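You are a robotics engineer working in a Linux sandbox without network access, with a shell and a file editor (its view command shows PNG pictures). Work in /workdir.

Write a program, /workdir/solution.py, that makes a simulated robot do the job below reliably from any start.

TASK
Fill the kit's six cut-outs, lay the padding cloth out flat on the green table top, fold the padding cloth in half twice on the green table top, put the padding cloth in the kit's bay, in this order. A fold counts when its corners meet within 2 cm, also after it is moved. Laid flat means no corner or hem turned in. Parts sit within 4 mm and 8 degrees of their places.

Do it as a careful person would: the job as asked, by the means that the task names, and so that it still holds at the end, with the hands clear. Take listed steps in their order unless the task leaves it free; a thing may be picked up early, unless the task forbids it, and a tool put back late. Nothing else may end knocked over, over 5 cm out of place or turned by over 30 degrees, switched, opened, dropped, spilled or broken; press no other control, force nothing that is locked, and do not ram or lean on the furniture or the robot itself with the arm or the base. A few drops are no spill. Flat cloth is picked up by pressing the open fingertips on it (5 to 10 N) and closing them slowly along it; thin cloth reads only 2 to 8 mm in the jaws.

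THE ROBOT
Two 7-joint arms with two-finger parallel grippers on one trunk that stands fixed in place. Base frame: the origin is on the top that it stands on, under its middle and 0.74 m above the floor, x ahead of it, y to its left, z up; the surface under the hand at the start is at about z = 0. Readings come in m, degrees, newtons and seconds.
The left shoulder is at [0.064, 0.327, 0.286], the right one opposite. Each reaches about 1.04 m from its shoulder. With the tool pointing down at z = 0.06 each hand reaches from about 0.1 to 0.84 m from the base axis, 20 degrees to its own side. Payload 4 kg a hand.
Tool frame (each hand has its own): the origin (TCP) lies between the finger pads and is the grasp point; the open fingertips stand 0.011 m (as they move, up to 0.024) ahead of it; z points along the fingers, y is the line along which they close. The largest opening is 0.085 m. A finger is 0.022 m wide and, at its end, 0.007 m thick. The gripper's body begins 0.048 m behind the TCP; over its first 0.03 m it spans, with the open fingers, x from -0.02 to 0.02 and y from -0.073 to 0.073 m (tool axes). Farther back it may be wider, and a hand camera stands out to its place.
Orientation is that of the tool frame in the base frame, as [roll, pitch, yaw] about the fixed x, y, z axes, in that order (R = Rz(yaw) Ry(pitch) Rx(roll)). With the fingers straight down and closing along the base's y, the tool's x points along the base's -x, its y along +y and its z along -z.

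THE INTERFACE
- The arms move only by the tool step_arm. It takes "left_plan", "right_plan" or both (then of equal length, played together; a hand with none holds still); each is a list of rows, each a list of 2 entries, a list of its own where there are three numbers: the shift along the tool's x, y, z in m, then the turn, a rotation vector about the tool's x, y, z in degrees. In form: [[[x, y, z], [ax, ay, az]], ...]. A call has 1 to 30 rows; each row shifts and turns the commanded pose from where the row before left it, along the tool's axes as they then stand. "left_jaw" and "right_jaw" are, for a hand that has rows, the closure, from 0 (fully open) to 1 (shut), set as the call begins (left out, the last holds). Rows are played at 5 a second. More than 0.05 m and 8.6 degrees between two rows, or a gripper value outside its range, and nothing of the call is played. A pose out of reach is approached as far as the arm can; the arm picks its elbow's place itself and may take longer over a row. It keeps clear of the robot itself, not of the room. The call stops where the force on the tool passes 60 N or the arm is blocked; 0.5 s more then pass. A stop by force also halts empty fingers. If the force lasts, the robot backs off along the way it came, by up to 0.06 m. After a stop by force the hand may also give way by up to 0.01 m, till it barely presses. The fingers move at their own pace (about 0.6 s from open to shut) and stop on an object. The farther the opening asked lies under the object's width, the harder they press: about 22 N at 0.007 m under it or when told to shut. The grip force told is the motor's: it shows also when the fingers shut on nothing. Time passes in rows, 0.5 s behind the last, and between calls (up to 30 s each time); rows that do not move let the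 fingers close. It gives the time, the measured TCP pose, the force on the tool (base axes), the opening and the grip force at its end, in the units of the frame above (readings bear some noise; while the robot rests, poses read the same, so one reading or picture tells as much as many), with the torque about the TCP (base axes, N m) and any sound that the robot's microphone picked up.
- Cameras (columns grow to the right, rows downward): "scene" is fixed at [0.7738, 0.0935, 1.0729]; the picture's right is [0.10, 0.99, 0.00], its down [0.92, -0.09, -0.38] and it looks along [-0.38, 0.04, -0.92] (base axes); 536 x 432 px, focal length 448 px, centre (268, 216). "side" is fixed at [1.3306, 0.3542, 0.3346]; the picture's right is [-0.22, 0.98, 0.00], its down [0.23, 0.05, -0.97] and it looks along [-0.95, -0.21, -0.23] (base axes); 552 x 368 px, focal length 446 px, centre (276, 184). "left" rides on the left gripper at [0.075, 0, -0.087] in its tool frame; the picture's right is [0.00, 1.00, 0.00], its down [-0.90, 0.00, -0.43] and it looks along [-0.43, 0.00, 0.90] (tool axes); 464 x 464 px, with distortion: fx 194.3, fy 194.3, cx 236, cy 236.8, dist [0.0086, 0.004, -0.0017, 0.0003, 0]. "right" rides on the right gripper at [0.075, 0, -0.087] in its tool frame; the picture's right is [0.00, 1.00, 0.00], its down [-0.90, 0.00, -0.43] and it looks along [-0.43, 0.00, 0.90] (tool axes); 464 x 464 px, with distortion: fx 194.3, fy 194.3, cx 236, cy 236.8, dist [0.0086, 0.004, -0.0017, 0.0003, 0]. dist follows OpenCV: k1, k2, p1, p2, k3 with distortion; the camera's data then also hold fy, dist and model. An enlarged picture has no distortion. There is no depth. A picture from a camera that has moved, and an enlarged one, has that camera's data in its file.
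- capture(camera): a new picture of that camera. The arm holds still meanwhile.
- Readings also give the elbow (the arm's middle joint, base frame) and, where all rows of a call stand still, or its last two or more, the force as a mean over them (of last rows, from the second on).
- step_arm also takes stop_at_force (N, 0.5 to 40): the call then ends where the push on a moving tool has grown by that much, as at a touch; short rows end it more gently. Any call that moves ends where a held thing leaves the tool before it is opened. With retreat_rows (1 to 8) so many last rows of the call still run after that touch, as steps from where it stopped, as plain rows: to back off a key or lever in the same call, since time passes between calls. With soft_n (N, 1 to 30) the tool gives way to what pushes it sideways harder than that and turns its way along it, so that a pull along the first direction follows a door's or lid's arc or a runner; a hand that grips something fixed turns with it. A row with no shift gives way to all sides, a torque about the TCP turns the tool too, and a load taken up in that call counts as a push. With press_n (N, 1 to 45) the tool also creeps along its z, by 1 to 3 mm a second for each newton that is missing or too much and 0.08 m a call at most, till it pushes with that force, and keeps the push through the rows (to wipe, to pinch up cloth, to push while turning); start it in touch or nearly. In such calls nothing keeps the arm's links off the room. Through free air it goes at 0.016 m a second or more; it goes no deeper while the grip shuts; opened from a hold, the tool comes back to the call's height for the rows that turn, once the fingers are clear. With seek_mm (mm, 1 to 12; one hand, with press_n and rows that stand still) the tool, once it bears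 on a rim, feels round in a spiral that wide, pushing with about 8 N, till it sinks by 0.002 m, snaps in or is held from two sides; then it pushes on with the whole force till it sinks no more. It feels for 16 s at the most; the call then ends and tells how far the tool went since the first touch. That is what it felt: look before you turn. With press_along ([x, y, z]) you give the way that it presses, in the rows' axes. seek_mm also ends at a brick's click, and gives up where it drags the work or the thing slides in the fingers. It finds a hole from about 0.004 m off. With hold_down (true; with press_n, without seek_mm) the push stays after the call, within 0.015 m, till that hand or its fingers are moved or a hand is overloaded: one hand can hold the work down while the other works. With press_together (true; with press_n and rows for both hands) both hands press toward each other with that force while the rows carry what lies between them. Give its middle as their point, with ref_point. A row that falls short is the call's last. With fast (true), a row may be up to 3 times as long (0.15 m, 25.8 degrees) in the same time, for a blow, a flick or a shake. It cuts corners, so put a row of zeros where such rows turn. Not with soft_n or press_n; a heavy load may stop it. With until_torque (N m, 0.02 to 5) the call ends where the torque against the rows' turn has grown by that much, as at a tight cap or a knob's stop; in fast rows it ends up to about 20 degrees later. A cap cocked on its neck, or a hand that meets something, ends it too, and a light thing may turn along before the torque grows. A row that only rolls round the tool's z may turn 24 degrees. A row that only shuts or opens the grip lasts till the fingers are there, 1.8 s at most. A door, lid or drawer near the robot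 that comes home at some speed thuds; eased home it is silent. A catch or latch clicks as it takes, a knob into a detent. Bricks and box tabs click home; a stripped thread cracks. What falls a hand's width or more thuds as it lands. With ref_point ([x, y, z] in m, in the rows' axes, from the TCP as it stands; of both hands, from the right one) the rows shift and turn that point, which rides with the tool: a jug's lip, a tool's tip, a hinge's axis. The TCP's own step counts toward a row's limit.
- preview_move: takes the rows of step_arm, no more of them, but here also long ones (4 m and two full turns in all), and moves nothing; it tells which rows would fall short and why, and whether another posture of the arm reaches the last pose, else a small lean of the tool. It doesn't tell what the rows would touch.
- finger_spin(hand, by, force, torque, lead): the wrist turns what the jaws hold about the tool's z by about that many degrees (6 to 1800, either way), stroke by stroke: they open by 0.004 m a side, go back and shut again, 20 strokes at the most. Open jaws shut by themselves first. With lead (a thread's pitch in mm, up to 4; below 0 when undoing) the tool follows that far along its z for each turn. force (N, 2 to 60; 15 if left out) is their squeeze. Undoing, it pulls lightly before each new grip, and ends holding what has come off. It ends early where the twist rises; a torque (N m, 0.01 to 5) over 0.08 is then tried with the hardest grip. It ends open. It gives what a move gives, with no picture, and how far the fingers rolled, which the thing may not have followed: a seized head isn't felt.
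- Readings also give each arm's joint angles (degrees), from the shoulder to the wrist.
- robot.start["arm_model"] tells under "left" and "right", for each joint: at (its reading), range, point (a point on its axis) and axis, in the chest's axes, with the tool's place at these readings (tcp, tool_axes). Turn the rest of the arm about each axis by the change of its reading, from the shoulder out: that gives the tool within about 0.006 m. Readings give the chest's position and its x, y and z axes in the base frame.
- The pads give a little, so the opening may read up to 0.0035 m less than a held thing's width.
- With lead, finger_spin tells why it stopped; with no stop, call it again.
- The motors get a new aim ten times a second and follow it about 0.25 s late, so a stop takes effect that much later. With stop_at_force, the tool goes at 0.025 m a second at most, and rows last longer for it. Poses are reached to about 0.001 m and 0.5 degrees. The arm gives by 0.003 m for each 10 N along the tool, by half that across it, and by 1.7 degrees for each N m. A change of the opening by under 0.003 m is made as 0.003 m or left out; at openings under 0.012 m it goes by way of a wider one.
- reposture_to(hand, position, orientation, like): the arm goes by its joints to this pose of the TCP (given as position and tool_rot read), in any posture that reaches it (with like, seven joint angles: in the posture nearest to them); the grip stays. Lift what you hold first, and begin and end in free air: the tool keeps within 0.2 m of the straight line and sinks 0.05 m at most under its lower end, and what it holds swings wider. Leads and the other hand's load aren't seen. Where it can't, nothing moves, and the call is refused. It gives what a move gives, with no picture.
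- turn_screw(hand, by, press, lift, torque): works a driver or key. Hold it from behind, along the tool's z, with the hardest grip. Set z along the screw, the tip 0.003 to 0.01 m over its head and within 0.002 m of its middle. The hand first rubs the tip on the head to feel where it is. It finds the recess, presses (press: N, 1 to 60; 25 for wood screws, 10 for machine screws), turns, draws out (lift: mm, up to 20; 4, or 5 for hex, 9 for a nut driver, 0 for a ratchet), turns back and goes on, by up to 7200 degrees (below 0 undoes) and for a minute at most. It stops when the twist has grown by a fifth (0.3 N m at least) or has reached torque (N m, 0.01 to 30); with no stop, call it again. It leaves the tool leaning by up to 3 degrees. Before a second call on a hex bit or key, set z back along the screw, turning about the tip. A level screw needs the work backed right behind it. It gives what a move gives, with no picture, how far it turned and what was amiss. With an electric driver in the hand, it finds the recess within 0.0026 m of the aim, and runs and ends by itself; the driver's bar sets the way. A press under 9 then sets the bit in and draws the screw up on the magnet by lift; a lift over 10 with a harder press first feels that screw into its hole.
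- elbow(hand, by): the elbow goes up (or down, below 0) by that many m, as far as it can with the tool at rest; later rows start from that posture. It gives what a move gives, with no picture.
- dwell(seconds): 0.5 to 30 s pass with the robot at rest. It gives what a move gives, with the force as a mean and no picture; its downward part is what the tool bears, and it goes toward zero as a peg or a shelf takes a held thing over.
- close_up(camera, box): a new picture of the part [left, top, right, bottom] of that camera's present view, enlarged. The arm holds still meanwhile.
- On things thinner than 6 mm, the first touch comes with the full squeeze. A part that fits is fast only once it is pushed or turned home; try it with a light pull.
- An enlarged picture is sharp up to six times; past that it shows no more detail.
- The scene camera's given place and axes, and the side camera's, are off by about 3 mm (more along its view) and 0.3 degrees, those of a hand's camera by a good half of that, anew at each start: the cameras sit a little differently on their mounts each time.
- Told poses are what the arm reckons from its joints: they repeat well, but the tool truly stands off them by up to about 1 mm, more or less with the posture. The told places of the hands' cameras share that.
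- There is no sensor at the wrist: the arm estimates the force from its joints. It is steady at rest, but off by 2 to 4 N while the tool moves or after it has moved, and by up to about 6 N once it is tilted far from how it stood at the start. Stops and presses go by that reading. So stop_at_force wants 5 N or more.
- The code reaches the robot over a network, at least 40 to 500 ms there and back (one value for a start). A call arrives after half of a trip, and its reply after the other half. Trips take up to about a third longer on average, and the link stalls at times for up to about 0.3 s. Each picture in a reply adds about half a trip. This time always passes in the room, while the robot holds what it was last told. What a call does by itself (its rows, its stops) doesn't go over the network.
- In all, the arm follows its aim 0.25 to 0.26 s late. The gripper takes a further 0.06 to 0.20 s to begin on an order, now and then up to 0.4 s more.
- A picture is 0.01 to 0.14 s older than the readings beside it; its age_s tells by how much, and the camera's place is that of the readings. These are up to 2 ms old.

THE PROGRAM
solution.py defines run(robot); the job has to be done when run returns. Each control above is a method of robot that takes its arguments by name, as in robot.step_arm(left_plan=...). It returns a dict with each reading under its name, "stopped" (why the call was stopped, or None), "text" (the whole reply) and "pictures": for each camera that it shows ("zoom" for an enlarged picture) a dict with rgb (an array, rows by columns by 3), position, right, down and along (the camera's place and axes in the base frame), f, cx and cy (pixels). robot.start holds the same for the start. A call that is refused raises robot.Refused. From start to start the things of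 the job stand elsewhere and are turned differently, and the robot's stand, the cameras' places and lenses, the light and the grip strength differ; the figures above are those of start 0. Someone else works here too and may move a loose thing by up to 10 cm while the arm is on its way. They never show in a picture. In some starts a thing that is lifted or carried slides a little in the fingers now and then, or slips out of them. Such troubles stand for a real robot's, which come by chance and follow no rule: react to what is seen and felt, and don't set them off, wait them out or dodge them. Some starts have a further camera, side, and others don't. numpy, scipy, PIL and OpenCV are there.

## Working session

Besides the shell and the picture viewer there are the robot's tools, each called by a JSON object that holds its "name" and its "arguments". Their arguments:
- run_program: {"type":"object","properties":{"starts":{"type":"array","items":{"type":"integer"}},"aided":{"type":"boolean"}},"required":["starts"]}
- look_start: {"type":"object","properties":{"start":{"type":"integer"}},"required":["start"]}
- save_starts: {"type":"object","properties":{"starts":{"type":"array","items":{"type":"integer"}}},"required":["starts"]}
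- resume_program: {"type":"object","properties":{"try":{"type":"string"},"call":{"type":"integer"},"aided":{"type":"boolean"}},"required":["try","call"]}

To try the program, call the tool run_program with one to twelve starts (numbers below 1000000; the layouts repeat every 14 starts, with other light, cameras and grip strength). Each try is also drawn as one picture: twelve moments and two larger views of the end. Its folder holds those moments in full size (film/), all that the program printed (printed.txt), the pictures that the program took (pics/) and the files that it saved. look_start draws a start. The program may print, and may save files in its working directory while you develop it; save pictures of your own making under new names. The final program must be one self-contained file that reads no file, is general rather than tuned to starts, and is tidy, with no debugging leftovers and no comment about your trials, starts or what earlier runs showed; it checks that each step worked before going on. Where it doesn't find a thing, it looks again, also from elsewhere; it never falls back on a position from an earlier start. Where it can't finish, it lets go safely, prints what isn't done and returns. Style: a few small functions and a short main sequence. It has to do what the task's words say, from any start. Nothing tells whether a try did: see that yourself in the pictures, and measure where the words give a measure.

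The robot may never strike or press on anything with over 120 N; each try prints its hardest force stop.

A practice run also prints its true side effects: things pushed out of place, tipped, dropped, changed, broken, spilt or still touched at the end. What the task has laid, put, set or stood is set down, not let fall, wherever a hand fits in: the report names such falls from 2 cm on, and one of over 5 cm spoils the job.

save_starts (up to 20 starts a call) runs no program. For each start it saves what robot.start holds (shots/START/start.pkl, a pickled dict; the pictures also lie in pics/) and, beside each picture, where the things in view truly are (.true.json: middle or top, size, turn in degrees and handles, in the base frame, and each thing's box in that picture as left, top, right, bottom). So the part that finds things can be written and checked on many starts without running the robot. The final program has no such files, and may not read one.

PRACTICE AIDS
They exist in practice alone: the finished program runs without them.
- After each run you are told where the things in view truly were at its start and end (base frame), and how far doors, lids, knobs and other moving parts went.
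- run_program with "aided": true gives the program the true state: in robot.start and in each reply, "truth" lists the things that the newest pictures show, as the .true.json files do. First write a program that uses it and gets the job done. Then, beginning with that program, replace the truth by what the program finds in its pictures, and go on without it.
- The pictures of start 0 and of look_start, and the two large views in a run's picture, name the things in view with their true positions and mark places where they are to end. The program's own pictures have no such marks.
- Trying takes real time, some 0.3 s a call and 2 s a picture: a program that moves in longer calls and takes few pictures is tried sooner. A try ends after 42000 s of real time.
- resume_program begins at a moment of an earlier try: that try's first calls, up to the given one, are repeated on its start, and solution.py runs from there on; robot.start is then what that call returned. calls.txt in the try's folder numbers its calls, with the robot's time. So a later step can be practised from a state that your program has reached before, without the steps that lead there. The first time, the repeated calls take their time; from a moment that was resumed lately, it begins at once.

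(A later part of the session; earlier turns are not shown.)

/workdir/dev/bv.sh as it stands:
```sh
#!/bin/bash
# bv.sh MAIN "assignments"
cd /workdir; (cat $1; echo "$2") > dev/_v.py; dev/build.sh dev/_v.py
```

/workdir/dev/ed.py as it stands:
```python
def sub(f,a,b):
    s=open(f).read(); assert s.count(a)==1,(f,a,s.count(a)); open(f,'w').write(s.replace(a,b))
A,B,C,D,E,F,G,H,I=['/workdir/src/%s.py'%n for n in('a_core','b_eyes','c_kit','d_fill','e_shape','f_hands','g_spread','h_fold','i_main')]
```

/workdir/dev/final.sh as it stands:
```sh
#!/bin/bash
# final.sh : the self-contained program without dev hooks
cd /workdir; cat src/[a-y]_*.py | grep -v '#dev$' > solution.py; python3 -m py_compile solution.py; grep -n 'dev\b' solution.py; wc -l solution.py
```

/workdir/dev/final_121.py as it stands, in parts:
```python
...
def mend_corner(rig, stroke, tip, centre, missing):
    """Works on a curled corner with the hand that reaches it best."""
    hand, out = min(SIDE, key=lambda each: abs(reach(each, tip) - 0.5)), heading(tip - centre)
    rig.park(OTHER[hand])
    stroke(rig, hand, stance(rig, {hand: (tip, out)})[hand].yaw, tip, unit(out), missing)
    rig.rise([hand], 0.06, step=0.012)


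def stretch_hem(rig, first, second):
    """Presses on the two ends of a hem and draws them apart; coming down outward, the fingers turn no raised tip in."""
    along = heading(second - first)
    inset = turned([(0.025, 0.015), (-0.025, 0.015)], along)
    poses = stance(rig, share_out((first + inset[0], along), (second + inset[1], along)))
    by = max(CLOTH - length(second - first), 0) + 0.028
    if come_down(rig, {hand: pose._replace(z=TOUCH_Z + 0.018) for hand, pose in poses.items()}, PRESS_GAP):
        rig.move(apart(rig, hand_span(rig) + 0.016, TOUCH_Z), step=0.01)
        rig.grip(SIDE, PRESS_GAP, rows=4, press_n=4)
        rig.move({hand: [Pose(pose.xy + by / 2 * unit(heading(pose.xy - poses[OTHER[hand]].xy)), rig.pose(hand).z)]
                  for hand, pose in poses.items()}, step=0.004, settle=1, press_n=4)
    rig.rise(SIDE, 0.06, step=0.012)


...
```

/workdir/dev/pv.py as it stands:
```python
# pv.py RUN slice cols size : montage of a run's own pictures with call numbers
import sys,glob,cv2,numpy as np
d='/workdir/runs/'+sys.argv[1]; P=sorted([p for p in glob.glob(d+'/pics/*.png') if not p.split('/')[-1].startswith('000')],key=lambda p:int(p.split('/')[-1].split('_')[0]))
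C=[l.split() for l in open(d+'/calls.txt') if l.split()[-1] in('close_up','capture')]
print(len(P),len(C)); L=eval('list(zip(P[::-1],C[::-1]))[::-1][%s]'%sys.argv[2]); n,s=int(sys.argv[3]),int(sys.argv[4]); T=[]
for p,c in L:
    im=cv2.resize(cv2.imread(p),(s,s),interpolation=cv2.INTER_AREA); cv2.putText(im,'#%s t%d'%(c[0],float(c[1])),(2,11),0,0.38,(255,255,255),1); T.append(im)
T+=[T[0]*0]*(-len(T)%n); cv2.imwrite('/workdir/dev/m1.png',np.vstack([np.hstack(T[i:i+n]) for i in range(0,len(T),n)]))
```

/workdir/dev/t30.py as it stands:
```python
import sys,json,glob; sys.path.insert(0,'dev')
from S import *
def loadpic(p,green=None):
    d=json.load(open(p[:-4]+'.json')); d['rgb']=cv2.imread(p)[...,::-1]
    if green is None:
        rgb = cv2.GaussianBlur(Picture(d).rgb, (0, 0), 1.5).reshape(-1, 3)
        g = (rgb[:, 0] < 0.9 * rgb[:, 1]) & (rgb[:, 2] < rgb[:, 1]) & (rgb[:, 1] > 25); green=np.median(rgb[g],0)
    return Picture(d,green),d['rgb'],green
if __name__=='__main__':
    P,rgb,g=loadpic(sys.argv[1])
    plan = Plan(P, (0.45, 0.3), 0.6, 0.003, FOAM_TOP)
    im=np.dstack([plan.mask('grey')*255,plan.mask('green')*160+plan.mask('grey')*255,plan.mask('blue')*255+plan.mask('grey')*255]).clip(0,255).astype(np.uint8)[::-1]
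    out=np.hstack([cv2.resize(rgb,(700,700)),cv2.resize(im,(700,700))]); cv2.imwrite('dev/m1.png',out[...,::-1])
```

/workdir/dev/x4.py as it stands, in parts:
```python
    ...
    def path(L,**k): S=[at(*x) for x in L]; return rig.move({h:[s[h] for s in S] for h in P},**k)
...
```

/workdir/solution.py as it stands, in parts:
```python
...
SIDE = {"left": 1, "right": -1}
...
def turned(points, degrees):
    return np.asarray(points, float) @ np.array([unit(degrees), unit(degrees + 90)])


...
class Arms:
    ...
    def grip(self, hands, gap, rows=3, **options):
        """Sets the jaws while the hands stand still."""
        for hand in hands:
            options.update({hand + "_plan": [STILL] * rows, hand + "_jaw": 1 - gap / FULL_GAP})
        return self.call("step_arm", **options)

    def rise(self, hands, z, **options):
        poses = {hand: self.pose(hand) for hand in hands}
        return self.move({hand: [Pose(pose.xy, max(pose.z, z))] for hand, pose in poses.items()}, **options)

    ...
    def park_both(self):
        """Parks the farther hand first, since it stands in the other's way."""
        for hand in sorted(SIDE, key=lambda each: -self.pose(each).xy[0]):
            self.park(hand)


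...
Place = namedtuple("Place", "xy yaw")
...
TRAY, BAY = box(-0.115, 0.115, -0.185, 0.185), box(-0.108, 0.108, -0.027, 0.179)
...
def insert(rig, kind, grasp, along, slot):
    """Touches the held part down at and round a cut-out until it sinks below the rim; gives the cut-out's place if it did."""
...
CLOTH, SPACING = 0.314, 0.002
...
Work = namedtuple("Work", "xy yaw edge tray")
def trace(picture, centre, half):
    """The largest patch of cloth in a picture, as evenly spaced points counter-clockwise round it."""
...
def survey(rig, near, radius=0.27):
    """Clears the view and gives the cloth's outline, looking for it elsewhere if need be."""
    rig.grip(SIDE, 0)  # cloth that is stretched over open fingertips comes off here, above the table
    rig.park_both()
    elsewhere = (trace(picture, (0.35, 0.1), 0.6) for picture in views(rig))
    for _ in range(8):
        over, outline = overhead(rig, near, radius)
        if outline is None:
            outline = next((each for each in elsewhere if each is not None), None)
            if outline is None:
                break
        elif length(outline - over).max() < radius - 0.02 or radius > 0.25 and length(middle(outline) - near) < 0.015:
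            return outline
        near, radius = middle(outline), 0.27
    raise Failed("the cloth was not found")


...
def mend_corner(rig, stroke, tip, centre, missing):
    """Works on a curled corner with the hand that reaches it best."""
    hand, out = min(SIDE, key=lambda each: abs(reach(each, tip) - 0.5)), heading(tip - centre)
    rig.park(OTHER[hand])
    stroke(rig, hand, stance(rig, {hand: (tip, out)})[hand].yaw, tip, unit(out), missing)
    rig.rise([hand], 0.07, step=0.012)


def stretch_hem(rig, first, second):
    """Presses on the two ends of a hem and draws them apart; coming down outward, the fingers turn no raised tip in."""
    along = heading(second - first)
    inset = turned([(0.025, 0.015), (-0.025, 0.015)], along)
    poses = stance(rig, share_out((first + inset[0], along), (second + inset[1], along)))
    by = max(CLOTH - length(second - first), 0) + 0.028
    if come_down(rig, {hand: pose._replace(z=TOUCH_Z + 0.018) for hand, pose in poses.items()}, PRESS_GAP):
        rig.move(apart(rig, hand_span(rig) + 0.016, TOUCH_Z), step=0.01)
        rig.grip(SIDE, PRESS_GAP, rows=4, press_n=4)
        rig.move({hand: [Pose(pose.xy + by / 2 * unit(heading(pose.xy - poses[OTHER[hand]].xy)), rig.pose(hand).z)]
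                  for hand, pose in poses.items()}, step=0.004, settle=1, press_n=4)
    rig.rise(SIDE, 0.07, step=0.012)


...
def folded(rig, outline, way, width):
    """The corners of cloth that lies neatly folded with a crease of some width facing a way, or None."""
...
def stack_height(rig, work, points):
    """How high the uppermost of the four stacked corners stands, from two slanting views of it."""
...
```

```bash
cd /workdir; cut -c1-190 runs/129_start73/log.txt; python3 dev/pv.py 129_start73 -21: 6 260
```

```text
 2734   # pressed (243 150 3) (244 -135 6) (466 -136 1) (419 143 0) open 0.81 top 0.02 sides [285 222 283 176] diag [363 329]
 2734 gap 0.0657 [-0.9 -1.   9.1] [[0.4093 0.1209] 0.0194 142.8 [ 0.0192 -0.1401]]
 2737   # z 0.06 (250 151 3) (250 -132 6) (472 -126 1) (426 138 20) open 0.79 top 0.05 sides [283 222 269 177] diag [355 323]
 2737 gap 0.0644 [-1.1  0.3  1.7] [[0.4084 0.1205] 0.0567 142.7 [-0.0417 -0.2197]]
 2739   # z 0.13 (303 156 3) (282 -107 7) (501 -70 1) (425 140 93) open 0.64 top 0.126 sides [264 222 242 152] diag [300 298]
 2739 gap 0.0644 [ 0.7 -0.1  1.7] [[0.4085 0.1213] 0.1303 142.7 [0.0417 0.2197]]
 2742   # gap 0 (302 159 3) (282 -107 7) (501 -70 1) (431 146 2) open 0.66 top 0.048 sides [267 222 227 130] diag [303 294]
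 2742 gap 0 [ 0.8 -0.1  1.6] [[0.4085 0.1212] 0.13 142.7 [0.1022 0.2992]]
 2744   # gap 0.04 (302 159 3) (282 -107 7) (501 -70 1) (431 146 2) open 0.66 top 0.048 sides [267 222 227 130] diag [303 294]
 2744 gap 0.0399 [ 0.6 -0.2  1.7] [[0.4085 0.1212] 0.1299 142.7 [0.1022 0.2992]]
 2747   # gap 0 (302 159 3) (282 -107 7) (501 -70 1) (431 146 2) open 0.66 top 0.048 sides [267 222 227 130] diag [303 294]
 2747 gap 0 [ 0.7 -0.2  1.7] [[0.4085 0.1212] 0.1299 142.7 [0.1022 0.2992]]
 2749   # high (302 159 3) (282 -107 7) (501 -70 1) (431 146 2) open 0.66 top 0.048 sides [267 222 227 130] diag [303 294]
 2749 gap 0 [-3.2 -0.3  0. ] [[0.4077 0.1216] 0.25 142.7 [0.1022 0.2992]]
23 147
```

View /workdir/dev/m1.png

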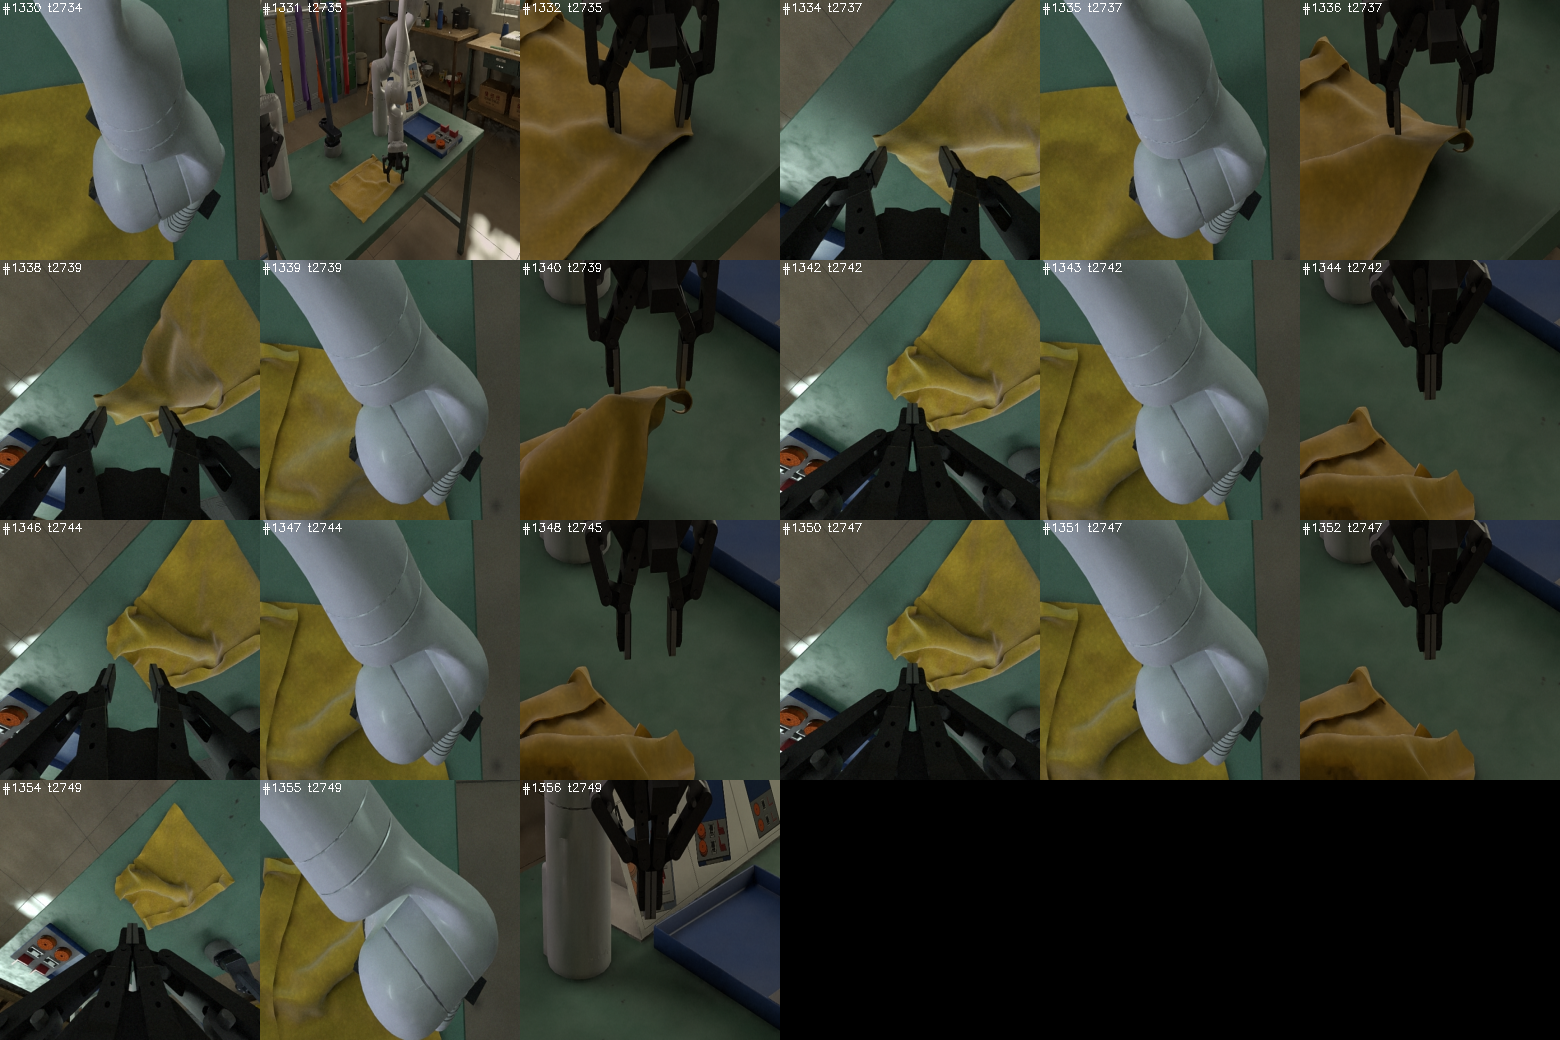

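```bash
cd /workdir && python3 - <<'E'
import sys; sys.path.insert(0,'dev')
from ed import *
sub(E,'''    rig.park_both()
    rig.grip(SIDE, 0)
''','''    rig.grip(SIDE, 0)  # cloth that is stretched over open fingertips comes off here, above the table
    rig.park_both()
''')
sub(G,"rig.rise([hand], 0.06, step=0.012)","rig.rise([hand], 0.07, step=0.012)")
sub(G,"rig.rise(SIDE, 0.06, step=0.012)","rig.rise(SIDE, 0.07, step=0.012)")
E
dev/bv.sh dev/x0.py ""; dev/final.sh; diff <(cat dev/final_121.py) solution.py
```

```text
1499 solution.py
314c314
<     """The arms together with the cameras on their hands."""
---
>     """The arms together with the cameras on their hands, and what is known of guards that left them."""
318c318
<         self.green, self.latest = {}, None
---
>         self.green, self.latest, self.falls = {}, None, []
446c446
<     """The tray's place, from its grey foam with the cut-outs and the blue bay beside that."""
---
>     """The tray's place, from its blue bay and the grey foam beside that, which the round cut-outs tell from other grey."""
450c450,455
<         score, xy, yaw = next(plan.matches(1.0 * plan.mask("grey") - plan.mask("blue"), drawing, range(0, 360, 3)))
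---
>         grey, options = plan.mask("grey"), []
>         for yaws in np.arange(0, 360, 3).reshape(4, -1):
>             score, *place = next(plan.matches(1.0 * grey - plan.mask("blue"), drawing, yaws))
>             cut = np.any([length(plan.xy - slot_place(Place(*place), COIL, row).xy) < 0.022 for row in ROWS], 0)
>             options.append((score - grey[cut].mean() / 2, Place(*place)))
>         score, tray = max(options, key=lambda option: option[0])
452c457
<             return Place(xy, yaw)
---
>             return tray
649a655,661
> def note_fall(rig, hand, kind, grasp):
>     """Notes where a guard left a hand, and the ways its top would point if it fell on one leg or on both."""
>     if kind is GUARD:
>         hollow = rig.pose(hand).yaw - grasp.yaw + 45
>         rig.falls.append((rig.pose(hand).xy, (hollow + 115 * np.sign(grasp.xy[1] - grasp.xy[0]), hollow)))
> 
> 
651c663
<     """Turns a toppled guard a quarter round onto a bare place; tells whether there was such a guard."""
---
>     """Puts a toppled guard on a bare place, a turn nearer to standing on its foot; tells whether there was such a guard."""
657,658c669,674
<     (xy, yaw), tent = found
<     yaw, width = fitting_yaw(hand, xy, yaw + 90 * tent, 180), 0.035 if tent else GUARD.width
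---
>     (xy, axis), tent = found
>     top = wrap(axis, next((ways[tent] for place, ways in rig.falls[::-1] if length(place - xy) < 0.15), yaw + 180), 180)
>     yaw, width = fitting_yaw(hand, xy, top + 180), 0.035 if tent else GUARD.width
>     awkward = not tent and abs(yaw - easy_yaw(hand, xy)) > 120
>     if tent or awkward:
>         yaw = fitting_yaw(hand, xy, axis + 90 * tent, 180)
667c683
<         low = Pose(spare, 0.05, yaw, 65 * unit(yaw))
---
>         low = Pose(spare, 0.05, yaw, (-20 if awkward else 65) * unit(yaw))
669c685,686
<         rig.travel(hand, Pose(spare, CARRY_Z, yaw), low._replace(z=0.08), low, step=CARRY_STEP)
---
>         if rig.gap(hand) > 0.002:
>             rig.travel(hand, Pose(spare, CARRY_Z, yaw), low._replace(z=0.08), low, step=CARRY_STEP)
673c690,691
<     pose = rig.pose(hand)
---
>     top, pose = top + rig.pose(hand).yaw - pose.yaw, rig.pose(hand)
>     rig.falls.append((pose.xy, (top, top)))
710a729
>             note_fall(rig, hand, kind, grasp)
752c771
<     for _ in range(12):
---
>     for _ in range(18):
761a781
>             note_fall(rig, "left", kind, held[0])
882a903
>     rig.grip(SIDE, 0)  # cloth that is stretched over open fingertips comes off here, above the table
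884d904
<     rig.grip(SIDE, 0)
1080c1100
<     """Hangs the cloth from one hand and draws it along the table; gives the corner that trails."""
---
>     """Hangs the cloth from one hand and draws it along the table; gives the corner that trails, if one does."""
1093,1094c1113,1114
<     found = [] if outline is None else corners(outline)
<     return max(found, key=lambda corner: length(corner.tip - rig.pose(hand).xy), default=None)
---
>     found = {length(corner.tip - rig.pose(hand).xy): corner for corner in ([] if outline is None else corners(outline))}
>     return found[max(found)] if max(found, default=0) > 0.18 else None
1109a1130
>             rig.rise(SIDE, 0.2, step=0.025)
1192c1213
<     rig.rise([hand], 0.06, step=0.012)
---
>     rig.rise([hand], 0.07, step=0.012)
1206c1227
<     rig.rise(SIDE, 0.06, step=0.012)
---
>     rig.rise(SIDE, 0.07, step=0.012)
1281c1302
< FOLD_PINCH, LEAD, OVERHANG = 0.048, CLOTH / 4 - 0.006, 0.075
---
> FOLD_PINCH, LEAD, OVERHANG, STACK = 0.048, CLOTH / 4 - 0.006, 0.075, 0.0165
1373a1395,1406
> def stack_height(rig, work, points):
>     """How high the uppermost of the four stacked corners stands, from two slanting views of it."""
>     tip, out, sights = points[2], unit(heading(points[2] - points[0])), []
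>     yaw = fitting_yaw("left", tip - 0.135 * out, heading(out) + 90, 180)
>     for away in 0.18, 0.09:
>         picture = rig.look("left", raised(tip, 0), yaw, 0.1, above=0.115, shift=-away * out)
>         outline, eye = trace(picture, tip, 0.13), picture.position
>         beyond = 0 if outline is None else ((outline - tip) @ out).max()
>         sights.append((((tip - eye[:2]) @ out + beyond) / eye[2], beyond))
>     return np.polyfit(*np.transpose(sights), 1)[0] + 0.002 - ground(work.tray, tip)
> 
> 
1435c1468
<     for _ in range(8):
---
>     for attempt in range(8):
1439c1472
<             if points is None:
---
>             if points is None or step is not first_fold and stack_height(rig, work, points) > STACK + attempt / 1000:
```

```bash
cd /workdir && cat > dev/t35.py <<'E'
import sys; sys.path.insert(0,'dev')
from t30 import *
import types
Z=sorted(glob.glob('runs/127_start62/pics/*_zoom.png')); g=loadpic(sorted(glob.glob('runs/127_start62/pics/*_left.png'))[-1])[2]
print(Z)
tray=Place(np.array([0.3,0.54]),90); bay=tray.xy+turned(BAY.mean(0),90)
Z=Z[-6:]
rig=types.SimpleNamespace(latest=loadpic(Z[0],g)[0])
P=folded(rig,trace(rig.latest,bay,0.2),90,CLOTH/2); print(P)
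it=iter(Z[1:]); rig.look=lambda *a,**k: loadpic(next(it),g)[0]
W=Work(None,0,None,tray)
print(stack_height(rig,W,P),stack_height(rig,W,P))
E
python3 dev/t35.py; rm -f log.txt; cp solution.py dev/final_130.py
```

```text
['runs/127_start62/pics/816_zoom.png', 'runs/127_start62/pics/826_zoom.png', 'runs/127_start62/pics/828_zoom.png', 'runs/127_start62/pics/830_zoom.png', 'runs/127_start62/pics/839_zoom.png', 'runs/127_start62/pics/841_zoom.png', 'runs/127_start62/pics/846_zoom.png']
[[0.2985 0.6175]
 [0.1407 0.6177]
 [0.1408 0.4547]
 [0.3018 0.4557]]
0.02318966990079187 0.01111561356855778
```

{"name": "run_program", "arguments": {"starts": [78,79,80,81,82,83,84,85,86,87,88,90]}}

```text
start 78: the program ran to its end; ended at 1466 s after 635 calls; force stops 0; side effects: none; picture: runs/130_start78/film.png
truly, at the start (base frame, m): lashing coil middle [0.463, 0.028, 0.013], turned 35.0 degrees; small cam buckle middle [0.4, 0.174, 0.01], turned -170.0 degrees; edge guard middle [0.5, 0.13, 0.018], turned -56.0 degrees; lashing coil middle [0.373, 0.075, 0.013], turned 145.0 degrees; small cam buckle middle [0.381, -0.042, 0.01], turned 111.0 degrees; edge guard middle [0.583, 0.091, 0.018], turned -56.0 degrees; padding cloth middle [0.136, -0.145, 0.019], its own corners [[0.139, -0.246, 0.006], [0.188, -0.146, 0.001], [0.203, -0.087, 0.012], [0.084, -0.097, 0.001]], 20% lying open; green table top top [0.276, 0.163, 0.0], turned 45.0 degrees; kit's bay top [0.54, 0.365, 0.004], turned 45.0 degrees; leaflet middle [0.317, 0.495, 0.133], turned 45.0 degrees; kit tray middle [0.594, 0.311, 0.012], turned 45.0 degrees
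truly, at the end (base frame, m): lashing coil middle [0.646, 0.165, 0.029], turned 20.0 degrees; small cam buckle middle [0.649, 0.264, 0.026], turned 45.0 degrees; edge guard middle [0.745, 0.264, 0.034], turned 45.0 degrees; lashing coil middle [0.598, 0.214, 0.029], turned 129.0 degrees; small cam buckle middle [0.697, 0.216, 0.026], turned 45.0 degrees; edge guard middle [0.698, 0.313, 0.034], turned 46.0 degrees; padding cloth middle [0.528, 0.361, 0.008], its own corners [[0.423, 0.375, 0.007], [0.424, 0.363, 0.005], [0.425, 0.356, 0.006], [0.419, 0.363, 0.006]], 27% lying open; green table top top [0.276, 0.163, 0.0], turned 45.0 degrees; kit's bay top [0.54, 0.365, 0.004], turned 45.0 degrees; leaflet middle [0.317, 0.495, 0.133], turned 45.0 degrees; kit tray middle [0.594, 0.311, 0.012], turned 45.0 degrees

start 79: the program ran to its end; ended at 1204 s after 638 calls; force stops 0; side effects: none; picture: runs/130_start79/film.png
truly, at the start (base frame, m): lashing coil middle [0.503, 0.079, 0.013], turned 40.0 degrees; small cam buckle middle [0.311, 0.114, 0.01], turned 154.0 degrees; edge guard middle [0.472, -0.031, 0.018], turned 153.0 degrees; lashing coil middle [0.284, 0.01, 0.013], turned 104.0 degrees; small cam buckle middle [0.399, -0.109, 0.01], turned -139.0 degrees; edge guard middle [0.481, 0.172, 0.018], turned 38.0 degrees; padding cloth middle [0.162, -0.167, 0.019], its own corners [[0.137, -0.269, 0.006], [0.202, -0.201, 0.001], [0.242, -0.104, 0.001], [0.064, -0.124, 0.001]], 25% lying open; green table top top [0.276, 0.163, 0.0], turned 45.0 degrees; kit's bay top [0.54, 0.365, 0.004], turned 45.0 degrees; kit tray middle [0.594, 0.311, 0.012], turned 45.0 degrees; leaflet middle [0.318, 0.511, 0.133], turned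 49.0 degrees
truly, at the end (base frame, m): lashing coil middle [0.646, 0.166, 0.029], turned 25.0 degrees; small cam buckle middle [0.649, 0.266, 0.026], turned 44.0 degrees; edge guard middle [0.697, 0.313, 0.034], turned 45.0 degrees; lashing coil middle [0.599, 0.215, 0.029], turned 104.0 degrees; small cam buckle middle [0.698, 0.217, 0.026], turned 45.0 degrees; edge guard middle [0.746, 0.265, 0.034], turned 45.0 degrees; padding cloth middle [0.541, 0.369, 0.008], its own corners [[0.436, 0.366, 0.014], [0.439, 0.374, 0.005], [0.435, 0.364, 0.005], [0.438, 0.363, 0.007]], 25% lying open; green table top top [0.276, 0.163, 0.0], turned 45.0 degrees; kit's bay top [0.541, 0.366, 0.004], turned 45.0 degrees; leaflet middle [0.318, 0.511, 0.133], turned 49.0 degrees; kit tray middle [0.595, 0.312, 0.012], turned 45.0 degrees

start 80: the program ran to its end; ended at 1010 s after 520 calls; force stops 0; side effects: none; picture: runs/130_start80/film.png
truly, at the start (base frame, m): lashing coil middle [0.393, 0.048, 0.013], turned -27.0 degrees; small cam buckle middle [0.545, 0.123, 0.01], turned 92.0 degrees; edge guard middle [0.252, -0.107, 0.018], turned -47.0 degrees; lashing coil middle [0.171, 0.151, 0.013], turned -49.0 degrees; small cam buckle middle [0.336, 0.121, 0.01], turned -166.0 degrees; edge guard middle [0.43, 0.223, 0.018], turned -177.0 degrees; padding cloth middle [0.152, -0.123, 0.023], its own corners [[0.11, -0.205, 0.009], [0.194, -0.164, 0.001], [0.25, -0.079, 0.03], [0.088, -0.075, 0.003]], 22% lying open; green table top top [0.276, 0.163, 0.0], turned 45.0 degrees; kit's bay top [0.54, 0.365, 0.004], turned 45.0 degrees; leaflet middle [0.359, 0.525, 0.133], turned 47.0 degrees; kit tray middle [0.594, 0.311, 0.012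], turned 45.0 degrees
truly, at the end (base frame, m): lashing coil middle [0.647, 0.165, 0.029], turned -41.0 degrees; small cam buckle middle [0.649, 0.264, 0.026], turned 45.0 degrees; edge guard middle [0.698, 0.313, 0.034], turned 44.0 degrees; lashing coil middle [0.598, 0.214, 0.029], turned -50.0 degrees; small cam buckle middle [0.698, 0.217, 0.026], turned 45.0 degrees; edge guard middle [0.746, 0.264, 0.034], turned 45.0 degrees; padding cloth middle [0.539, 0.366, 0.008], its own corners [[0.435, 0.36, 0.005], [0.435, 0.361, 0.006], [0.432, 0.364, 0.013], [0.438, 0.367, 0.005]], 25% lying open; green table top top [0.276, 0.163, 0.0], turned 45.0 degrees; kit's bay top [0.54, 0.365, 0.004], turned 45.0 degrees; leaflet middle [0.359, 0.525, 0.133], turned 47.0 degrees; kit tray middle [0.594, 0.311, 0.012], turned 45.0 degrees

start 81: the program ran to its end; ended at 1028 s after 523 calls; force stops 0; side effects: none; picture: runs/130_start81/film.png
truly, at the start (base frame, m): lashing coil middle [0.246, 0.091, 0.013], turned 80.0 degrees; small cam buckle middle [0.455, 0.005, 0.01], turned 135.0 degrees; edge guard middle [0.54, 0.036, 0.018], turned -78.0 degrees; lashing coil middle [0.375, -0.053, 0.013], turned 147.0 degrees; small cam buckle middle [0.366, 0.195, 0.01], turned -148.0 degrees; edge guard middle [0.381, 0.11, 0.018], turned -94.0 degrees; padding cloth middle [0.171, -0.168, 0.019], its own corners [[0.145, -0.265, 0.006], [0.213, -0.205, 0.001], [0.249, -0.128, 0.004], [0.098, -0.116, 0.002]], 23% lying open; green table top top [0.276, 0.163, 0.0], turned 45.0 degrees; kit's bay top [0.54, 0.365, 0.004], turned 45.0 degrees; leaflet middle [0.354, 0.518, 0.133], turned 44.0 degrees; kit tray middle [0.594,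 0.311, 0.012], turned 45.0 degrees
truly, at the end (base frame, m): lashing coil middle [0.597, 0.215, 0.029], turned 91.0 degrees; small cam buckle middle [0.697, 0.217, 0.026], turned 45.0 degrees; edge guard middle [0.745, 0.266, 0.034], turned 45.0 degrees; lashing coil middle [0.645, 0.166, 0.029], turned 146.0 degrees; small cam buckle middle [0.649, 0.264, 0.026], turned 45.0 degrees; edge guard middle [0.697, 0.313, 0.034], turned 45.0 degrees; padding cloth middle [0.536, 0.363, 0.008], its own corners [[0.429, 0.357, 0.01], [0.435, 0.36, 0.005], [0.429, 0.361, 0.012], [0.431, 0.356, 0.011]], 26% lying open; green table top top [0.276, 0.163, 0.0], turned 45.0 degrees; kit's bay top [0.54, 0.365, 0.004], turned 45.0 degrees; leaflet middle [0.354, 0.518, 0.133], turned 44.0 degrees; kit tray middle [0.594, 0.311, 0.012], turned 45.0 degrees

start 82: the program ran to its end; ended at 3855 s after 1863 calls; force stops 0; side effects: none; picture: runs/130_start82/film.png
truly, at the start (base frame, m): lashing coil middle [0.582, 0.028, 0.013], turned 34.0 degrees; small cam buckle middle [0.339, 0.238, 0.01], turned -117.0 degrees; edge guard middle [0.484, 0.17, 0.018], turned 58.0 degrees; lashing coil middle [0.416, 0.09, 0.013], turned 34.0 degrees; small cam buckle middle [0.385, -0.038, 0.01], turned 72.0 degrees; edge guard middle [0.272, 0.083, 0.018], turned -133.0 degrees; padding cloth middle [0.204, -0.084, 0.022], its own corners [[0.136, -0.167, 0.007], [0.233, -0.132, 0.001], [0.299, -0.092, 0.001], [0.157, -0.015, 0.001]], 21% lying open; green table top top [0.276, 0.163, 0.0], turned 45.0 degrees; kit's bay top [0.54, 0.365, 0.004], turned 45.0 degrees; leaflet middle [0.382, 0.562, 0.133], turned 41.0 degrees; kit tray middle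 [0.594, 0.311, 0.012], turned 45.0 degrees
truly, at the end (base frame, m): lashing coil middle [0.647, 0.167, 0.029], turned 18.0 degrees; small cam buckle middle [0.65, 0.265, 0.026], turned 45.0 degrees; edge guard middle [0.746, 0.266, 0.034], turned 45.0 degrees; lashing coil middle [0.598, 0.215, 0.029], turned 18.0 degrees; small cam buckle middle [0.697, 0.218, 0.026], turned 45.0 degrees; edge guard middle [0.697, 0.314, 0.034], turned 45.0 degrees; padding cloth middle [0.537, 0.37, 0.008], its own corners [[0.433, 0.37, 0.005], [0.433, 0.37, 0.007], [0.429, 0.372, 0.009], [0.434, 0.373, 0.011]], 26% lying open; green table top top [0.276, 0.163, 0.0], turned 45.0 degrees; kit's bay top [0.54, 0.365, 0.004], turned 45.0 degrees; leaflet middle [0.382, 0.562, 0.133], turned 41.0 degrees; kit tray middle [0.594, 0.311, 0.012], turned 45.0 degrees

start 83: the program ran to its end; ended at 1594 s after 759 calls; force stops 0; side effects: none; picture: runs/130_start83/film.png
truly, at the start (base frame, m): lashing coil middle [0.233, 0.25, 0.013], turned -151.0 degrees; small cam buckle middle [0.475, 0.165, 0.01], turned -175.0 degrees; edge guard middle [0.552, 0.05, 0.018], turned -114.0 degrees; lashing coil middle [0.566, 0.281, 0.013], turned -61.0 degrees; small cam buckle middle [0.467, 0.052, 0.01], turned -164.0 degrees; edge guard middle [0.382, 0.096, 0.018], turned -41.0 degrees; padding cloth middle [0.441, -0.08, 0.024], its own corners [[0.484, -0.185, 0.005], [0.497, -0.083, 0.001], [0.475, 0.017, 0.001], [0.378, -0.087, 0.001]], 20% lying open; green table top top [0.28, 0.21, 0.0], turned 90.0 degrees; kit's bay top [0.324, 0.54, 0.004], turned 90.0 degrees; kit tray middle [0.4, 0.54, 0.012], turned 90.0 degrees; leaflet middle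 [0.09, 0.625, 0.133], turned 93.0 degrees
truly, at the end (base frame, m): lashing coil middle [0.473, 0.474, 0.029], turned -91.0 degrees; small cam buckle middle [0.473, 0.546, 0.026], turned 90.0 degrees; edge guard middle [0.541, 0.615, 0.034], turned 90.0 degrees; lashing coil middle [0.54, 0.475, 0.029], turned -62.0 degrees; small cam buckle middle [0.541, 0.546, 0.026], turned 90.0 degrees; edge guard middle [0.473, 0.613, 0.034], turned 90.0 degrees; padding cloth middle [0.321, 0.545, 0.008], its own corners [[0.244, 0.474, 0.016], [0.249, 0.473, 0.007], [0.248, 0.467, 0.01], [0.248, 0.47, 0.017]], 26% lying open; green table top top [0.28, 0.21, 0.0], turned 90.0 degrees; kit's bay top [0.324, 0.54, 0.004], turned 90.0 degrees; kit tray middle [0.4, 0.54, 0.012], turned 90.0 degrees

start 84: the program ran to its end; ended at 1893 s after 899 calls; force stops 0; side effects: none; picture: runs/130_start84/film.png
truly, at the start (base frame, m): lashing coil middle [0.396, -0.081, 0.013], turned -134.0 degrees; small cam buckle middle [0.424, 0.202, 0.01], turned -72.0 degrees; edge guard middle [0.487, 0.149, 0.018], turned -156.0 degrees; lashing coil middle [0.497, -0.009, 0.013], turned 40.0 degrees; small cam buckle middle [0.368, 0.095, 0.01], turned 47.0 degrees; edge guard middle [0.283, 0.094, 0.018], turned -145.0 degrees; padding cloth middle [0.198, -0.143, 0.019], its own corners [[0.172, -0.244, 0.007], [0.242, -0.173, 0.002], [0.282, -0.114, 0.001], [0.143, -0.093, 0.002]], 21% lying open; green table top top [0.276, 0.163, 0.0], turned 45.0 degrees; kit's bay top [0.54, 0.365, 0.004], turned 45.0 degrees; kit tray middle [0.594, 0.311, 0.012], turned 45.0 degrees; leaflet middle [0.362, 0.521, 0.133], turned 42.0 degrees
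truly, at the end (base frame, m): lashing coil middle [0.599, 0.213, 0.029], turned -135.0 degrees; small cam buckle middle [0.649, 0.264, 0.026], turned 45.0 degrees; edge guard middle [0.746, 0.265, 0.034], turned 45.0 degrees; lashing coil middle [0.647, 0.167, 0.029], turned 25.0 degrees; small cam buckle middle [0.698, 0.216, 0.026], turned 45.0 degrees; edge guard middle [0.698, 0.313, 0.034], turned 45.0 degrees; padding cloth middle [0.54, 0.369, 0.008], its own corners [[0.435, 0.364, 0.005], [0.435, 0.363, 0.013], [0.435, 0.367, 0.014], [0.44, 0.372, 0.005]], 25% lying open; green table top top [0.276, 0.163, 0.0], turned 45.0 degrees; kit's bay top [0.54, 0.365, 0.004], turned 45.0 degrees; leaflet middle [0.362, 0.521, 0.133], turned 42.0 degrees; kit tray middle [0.594, 0.311, 0.012], turned 45.0 degrees

start 85: the program ran to its end; ended at 1008 s after 493 calls; force stops 0; side effects: none; picture: runs/130_start85/film.png
truly, at the start (base frame, m): lashing coil middle [0.487, 0.115, 0.013], turned -172.0 degrees; small cam buckle middle [0.365, 0.107, 0.01], turned 15.0 degrees; edge guard middle [0.468, -0.074, 0.018], turned -124.0 degrees; lashing coil middle [0.368, 0.233, 0.013], turned 60.0 degrees; small cam buckle middle [0.398, 0.024, 0.01], turned 176.0 degrees; edge guard middle [0.591, 0.073, 0.018], turned -91.0 degrees; padding cloth middle [0.121, -0.167, 0.022], its own corners [[0.09, -0.264, 0.007], [0.153, -0.201, 0.002], [0.199, -0.129, 0.001], [0.06, -0.129, 0.001]], 19% lying open; green table top top [0.276, 0.163, 0.0], turned 45.0 degrees; kit's bay top [0.54, 0.365, 0.004], turned 45.0 degrees; leaflet middle [0.345, 0.513, 0.133], turned 50.0 degrees; kit tray middle [0.594, 0.311, 0.012], turned 45.0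 degrees
truly, at the end (base frame, m): lashing coil middle [0.645, 0.166, 0.029], turned 158.0 degrees; small cam buckle middle [0.649, 0.265, 0.026], turned 45.0 degrees; edge guard middle [0.698, 0.311, 0.034], turned 45.0 degrees; lashing coil middle [0.598, 0.214, 0.029], turned 31.0 degrees; small cam buckle middle [0.697, 0.216, 0.026], turned 45.0 degrees; edge guard middle [0.745, 0.264, 0.034], turned 45.0 degrees; padding cloth middle [0.538, 0.365, 0.008], its own corners [[0.435, 0.366, 0.005], [0.433, 0.368, 0.019], [0.433, 0.368, 0.015], [0.436, 0.365, 0.012]], 25% lying open; green table top top [0.276, 0.163, 0.0], turned 45.0 degrees; kit's bay top [0.54, 0.365, 0.004], turned 45.0 degrees; leaflet middle [0.345, 0.513, 0.133], turned 50.0 degrees; kit tray middle [0.594, 0.311, 0.012], turned 45.0 degrees

start 86: the program ran to its end; ended at 1320 s after 618 calls; force stops 0; side effects: none; picture: runs/130_start86/film.png
truly, at the start (base frame, m): lashing coil middle [0.272, -0.099, 0.013], turned 132.0 degrees; small cam buckle middle [0.404, 0.258, 0.01], turned -103.0 degrees; edge guard middle [0.597, 0.06, 0.018], turned 175.0 degrees; lashing coil middle [0.449, 0.038, 0.013], turned 61.0 degrees; small cam buckle middle [0.395, 0.136, 0.01], turned -174.0 degrees; edge guard middle [0.478, -0.057, 0.018], turned -68.0 degrees; padding cloth middle [0.146, -0.069, 0.023], its own corners [[0.087, -0.166, 0.008], [0.177, -0.104, 0.009], [0.257, -0.032, 0.001], [0.088, -0.024, 0.001]], 24% lying open; green table top top [0.276, 0.163, 0.0], turned 45.0 degrees; kit's bay top [0.54, 0.365, 0.004], turned 45.0 degrees; leaflet middle [0.322, 0.477, 0.133], turned 43.0 degrees; kit tray middle [0.594, 0.311, 0.012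], turned 45.0 degrees
truly, at the end (base frame, m): lashing coil middle [0.599, 0.214, 0.029], turned 147.0 degrees; small cam buckle middle [0.651, 0.264, 0.026], turned 45.0 degrees; edge guard middle [0.746, 0.265, 0.034], turned 45.0 degrees; lashing coil middle [0.646, 0.166, 0.029], turned 46.0 degrees; small cam buckle middle [0.697, 0.216, 0.026], turned 45.0 degrees; edge guard middle [0.698, 0.313, 0.034], turned 45.0 degrees; padding cloth middle [0.538, 0.366, 0.008], its own corners [[0.433, 0.37, 0.005], [0.438, 0.361, 0.022], [0.432, 0.36, 0.013], [0.435, 0.355, 0.012]], 27% lying open; green table top top [0.276, 0.163, 0.0], turned 45.0 degrees; kit's bay top [0.54, 0.365, 0.004], turned 45.0 degrees; leaflet middle [0.322, 0.477, 0.133], turned 43.0 degrees; kit tray middle [0.594, 0.311, 0.012], turned 45.0 degrees

start 87: the program ran to its end; ended at 1189 s after 573 calls; force stops 0; side effects: none; picture: runs/130_start87/film.png
truly, at the start (base frame, m): lashing coil middle [0.368, 0.213, 0.013], turned -141.0 degrees; small cam buckle middle [0.326, 0.369, 0.01], turned 124.0 degrees; edge guard middle [0.485, 0.094, 0.018], turned -43.0 degrees; lashing coil middle [0.118, 0.136, 0.013], turned 160.0 degrees; small cam buckle middle [0.196, 0.33, 0.01], turned -97.0 degrees; edge guard middle [0.476, 0.227, 0.018], turned 156.0 degrees; padding cloth middle [0.261, -0.113, 0.018], its own corners [[0.325, -0.204, 0.004], [0.312, -0.101, 0.001], [0.286, -0.021, 0.001], [0.169, -0.121, 0.002]], 22% lying open; green table top top [0.18, 0.21, 0.0], turned 90.0 degrees; kit's bay top [0.224, 0.54, 0.004], turned 90.0 degrees; kit tray middle [0.3, 0.54, 0.012], turned 90.0 degrees
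truly, at the end (base frame, m): lashing coil middle [0.44, 0.474, 0.029], turned -132.0 degrees; small cam buckle middle [0.44, 0.545, 0.026], turned 90.0 degrees; edge guard middle [0.44, 0.614, 0.034], turned 90.0 degrees; lashing coil middle [0.372, 0.474, 0.029], turned -155.0 degrees; small cam buckle middle [0.372, 0.546, 0.026], turned 90.0 degrees; edge guard middle [0.371, 0.615, 0.034], turned 90.0 degrees; padding cloth middle [0.225, 0.545, 0.008], its own corners [[0.153, 0.468, 0.009], [0.158, 0.467, 0.005], [0.155, 0.466, 0.007], [0.154, 0.467, 0.008]], 26% lying open; green table top top [0.18, 0.21, 0.0], turned 90.0 degrees; kit's bay top [0.224, 0.54, 0.004], turned 90.0 degrees; kit tray middle [0.3, 0.54, 0.012], turned 90.0 degrees

start 88: the program ran to its end; ended at 871 s after 473 calls; force stops 0; side effects: none; picture: runs/130_start88/film.png
truly, at the start (base frame, m): lashing coil middle [0.509, 0.104, 0.013], turned 129.0 degrees; small cam buckle middle [0.34, 0.132, 0.01], turned -16.0 degrees; edge guard middle [0.486, -0.018, 0.018], turned 13.0 degrees; lashing coil middle [0.379, 0.256, 0.013], turned -100.0 degrees; small cam buckle middle [0.436, 0.079, 0.01], turned -143.0 degrees; edge guard middle [0.334, 0.036, 0.018], turned 63.0 degrees; padding cloth middle [0.167, -0.138, 0.021], its own corners [[0.11, -0.229, 0.006], [0.203, -0.184, 0.001], [0.263, -0.138, 0.001], [0.111, -0.067, 0.001]], 22% lying open; green table top top [0.276, 0.163, 0.0], turned 45.0 degrees; kit's bay top [0.54, 0.365, 0.004], turned 45.0 degrees; leaflet middle [0.396, 0.585, 0.133], turned 41.0 degrees; kit tray middle [0.594, 0.311, 0.012], turned 45.0 degrees
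truly, at the end (base frame, m): lashing coil middle [0.598, 0.215, 0.029], turned 99.0 degrees; small cam buckle middle [0.65, 0.265, 0.026], turned 45.0 degrees; edge guard middle [0.745, 0.264, 0.034], turned 45.0 degrees; lashing coil middle [0.646, 0.166, 0.029], turned -129.0 degrees; small cam buckle middle [0.697, 0.218, 0.026], turned 45.0 degrees; edge guard middle [0.698, 0.312, 0.034], turned 45.0 degrees; padding cloth middle [0.539, 0.37, 0.008], its own corners [[0.437, 0.375, 0.005], [0.436, 0.373, 0.006], [0.433, 0.375, 0.012], [0.436, 0.378, 0.012]], 26% lying open; green table top top [0.276, 0.163, 0.0], turned 45.0 degrees; kit's bay top [0.54, 0.365, 0.004], turned 45.0 degrees; leaflet middle [0.396, 0.585, 0.133], turned 41.0 degrees; kit tray middle [0.594, 0.311, 0.012], turned 45.0 degrees

start 90: the program ran to its end; ended at 1125 s after 565 calls; force stops 0; side effects: none; picture: runs/130_start90/film.png
truly, at the start (base frame, m): lashing coil middle [0.355, 0.203, 0.013], turned -131.0 degrees; small cam buckle middle [0.214, 0.258, 0.01], turned -112.0 degrees; edge guard middle [0.213, 0.154, 0.018], turned -160.0 degrees; lashing coil middle [0.459, 0.156, 0.013], turned 172.0 degrees; small cam buckle middle [0.32, 0.302, 0.01], turned 117.0 degrees; edge guard middle [0.236, 0.348, 0.018], turned 94.0 degrees; padding cloth middle [0.34, -0.082, 0.018], its own corners [[0.393, -0.167, 0.01], [0.397, -0.079, 0.001], [0.371, 0.002, 0.001], [0.249, -0.101, 0.001]], 23% lying open; green table top top [0.18, 0.21, 0.0], turned 90.0 degrees; kit's bay top [0.224, 0.54, 0.004], turned 90.0 degrees; kit tray middle [0.3, 0.54, 0.012], turned 90.0 degrees
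truly, at the end (base frame, m): lashing coil middle [0.44, 0.475, 0.029], turned -117.0 degrees; small cam buckle middle [0.372, 0.547, 0.026], turned 90.0 degrees; edge guard middle [0.373, 0.615, 0.034], turned 90.0 degrees; lashing coil middle [0.372, 0.475, 0.029], turned -173.0 degrees; small cam buckle middle [0.439, 0.547, 0.026], turned 90.0 degrees; edge guard middle [0.439, 0.615, 0.034], turned 90.0 degrees; padding cloth middle [0.223, 0.533, 0.008], its own corners [[0.153, 0.46, 0.005], [0.149, 0.459, 0.009], [0.144, 0.459, 0.012], [0.148, 0.463, 0.022]], 26% lying open; green table top top [0.18, 0.21, 0.0], turned 90.0 degrees; kit's bay top [0.224, 0.54, 0.004], turned 90.0 degrees; kit tray middle [0.3, 0.54, 0.012], turned 90.0 degrees
```

```bash
cd /workdir; cat runs/130_*/printed.txt; wc -l runs/130_*/calls.txt
```

```text
   635 runs/130_start78/calls.txt
   638 runs/130_start79/calls.txt
   520 runs/130_start80/calls.txt
   523 runs/130_start81/calls.txt
  1863 runs/130_start82/calls.txt
   759 runs/130_start83/calls.txt
   899 runs/130_start84/calls.txt
   493 runs/130_start85/calls.txt
   618 runs/130_start86/calls.txt
   573 runs/130_start87/calls.txt
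   473 runs/130_start88/calls.txt
   565 runs/130_start90/calls.txt
  8559 total
```

```bash
cd /workdir; cmp solution.py dev/final_130.py && echo same; wc -l solution.py; ls runs | grep '^130_'; cat dev/pv.py | head -40
```

```text
same
1499 solution.py
130_start78
130_start79
130_start80
130_start81
130_start82
130_start83
130_start84
130_start85
130_start86
130_start87
130_start88
130_start90
# pv.py RUN slice cols size : montage of a run's own pictures with call numbers
import sys,glob,cv2,numpy as np
d='/workdir/runs/'+sys.argv[1]; P=sorted([p for p in glob.glob(d+'/pics/*.png') if not p.split('/')[-1].startswith('000')],key=lambda p:int(p.split('/')[-1].split('_')[0]))
C=[l.split() for l in open(d+'/calls.txt') if l.split()[-1] in('close_up','capture')]
print(len(P),len(C)); L=eval('list(zip(P[::-1],C[::-1]))[::-1][%s]'%sys.argv[2]); n,s=int(sys.argv[3]),int(sys.argv[4]); T=[]
for p,c in L:
    im=cv2.resize(cv2.imread(p),(s,s),interpolation=cv2.INTER_AREA); cv2.putText(im,'#%s t%d'%(c[0],float(c[1])),(2,11),0,0.38,(255,255,255),1); T.append(im)
T+=[T[0]*0]*(-len(T)%n); cv2.imwrite('/workdir/dev/m1.png',np.vstack([np.hstack(T[i:i+n]) for i in range(0,len(T),n)]))
```

```bash
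cd /workdir; for d in runs/130_start*; do echo $d $(tail -1 $d/calls.txt | cut -c1-120) ; wc -c $d/printed.txt; done; ls runs/130_start82 | head
```

```text
runs/130_start78 635 1466.0 s step_arm
0 runs/130_start78/printed.txt
runs/130_start79 638 1203.8 s step_arm
0 runs/130_start79/printed.txt
runs/130_start80 520 1010.4 s step_arm
0 runs/130_start80/printed.txt
runs/130_start81 523 1028.3 s step_arm
0 runs/130_start81/printed.txt
runs/130_start82 1863 3855.3 s step_arm
0 runs/130_start82/printed.txt
runs/130_start83 759 1593.8 s step_arm
0 runs/130_start83/printed.txt
runs/130_start84 899 1892.7 s step_arm
0 runs/130_start84/printed.txt
runs/130_start85 493 1007.4 s step_arm
0 runs/130_start85/printed.txt
runs/130_start86 618 1320.2 s step_arm
0 runs/130_start86/printed.txt
runs/130_start87 573 1189.2 s step_arm
0 runs/130_start87/printed.txt
runs/130_start88 473 871.1 s step_arm
0 runs/130_start88/printed.txt
runs/130_start90 565 1124.7 s step_arm
0 runs/130_start90/printed.txt
calls.txt
film
film.png
pics
printed.txt
solution.py
```

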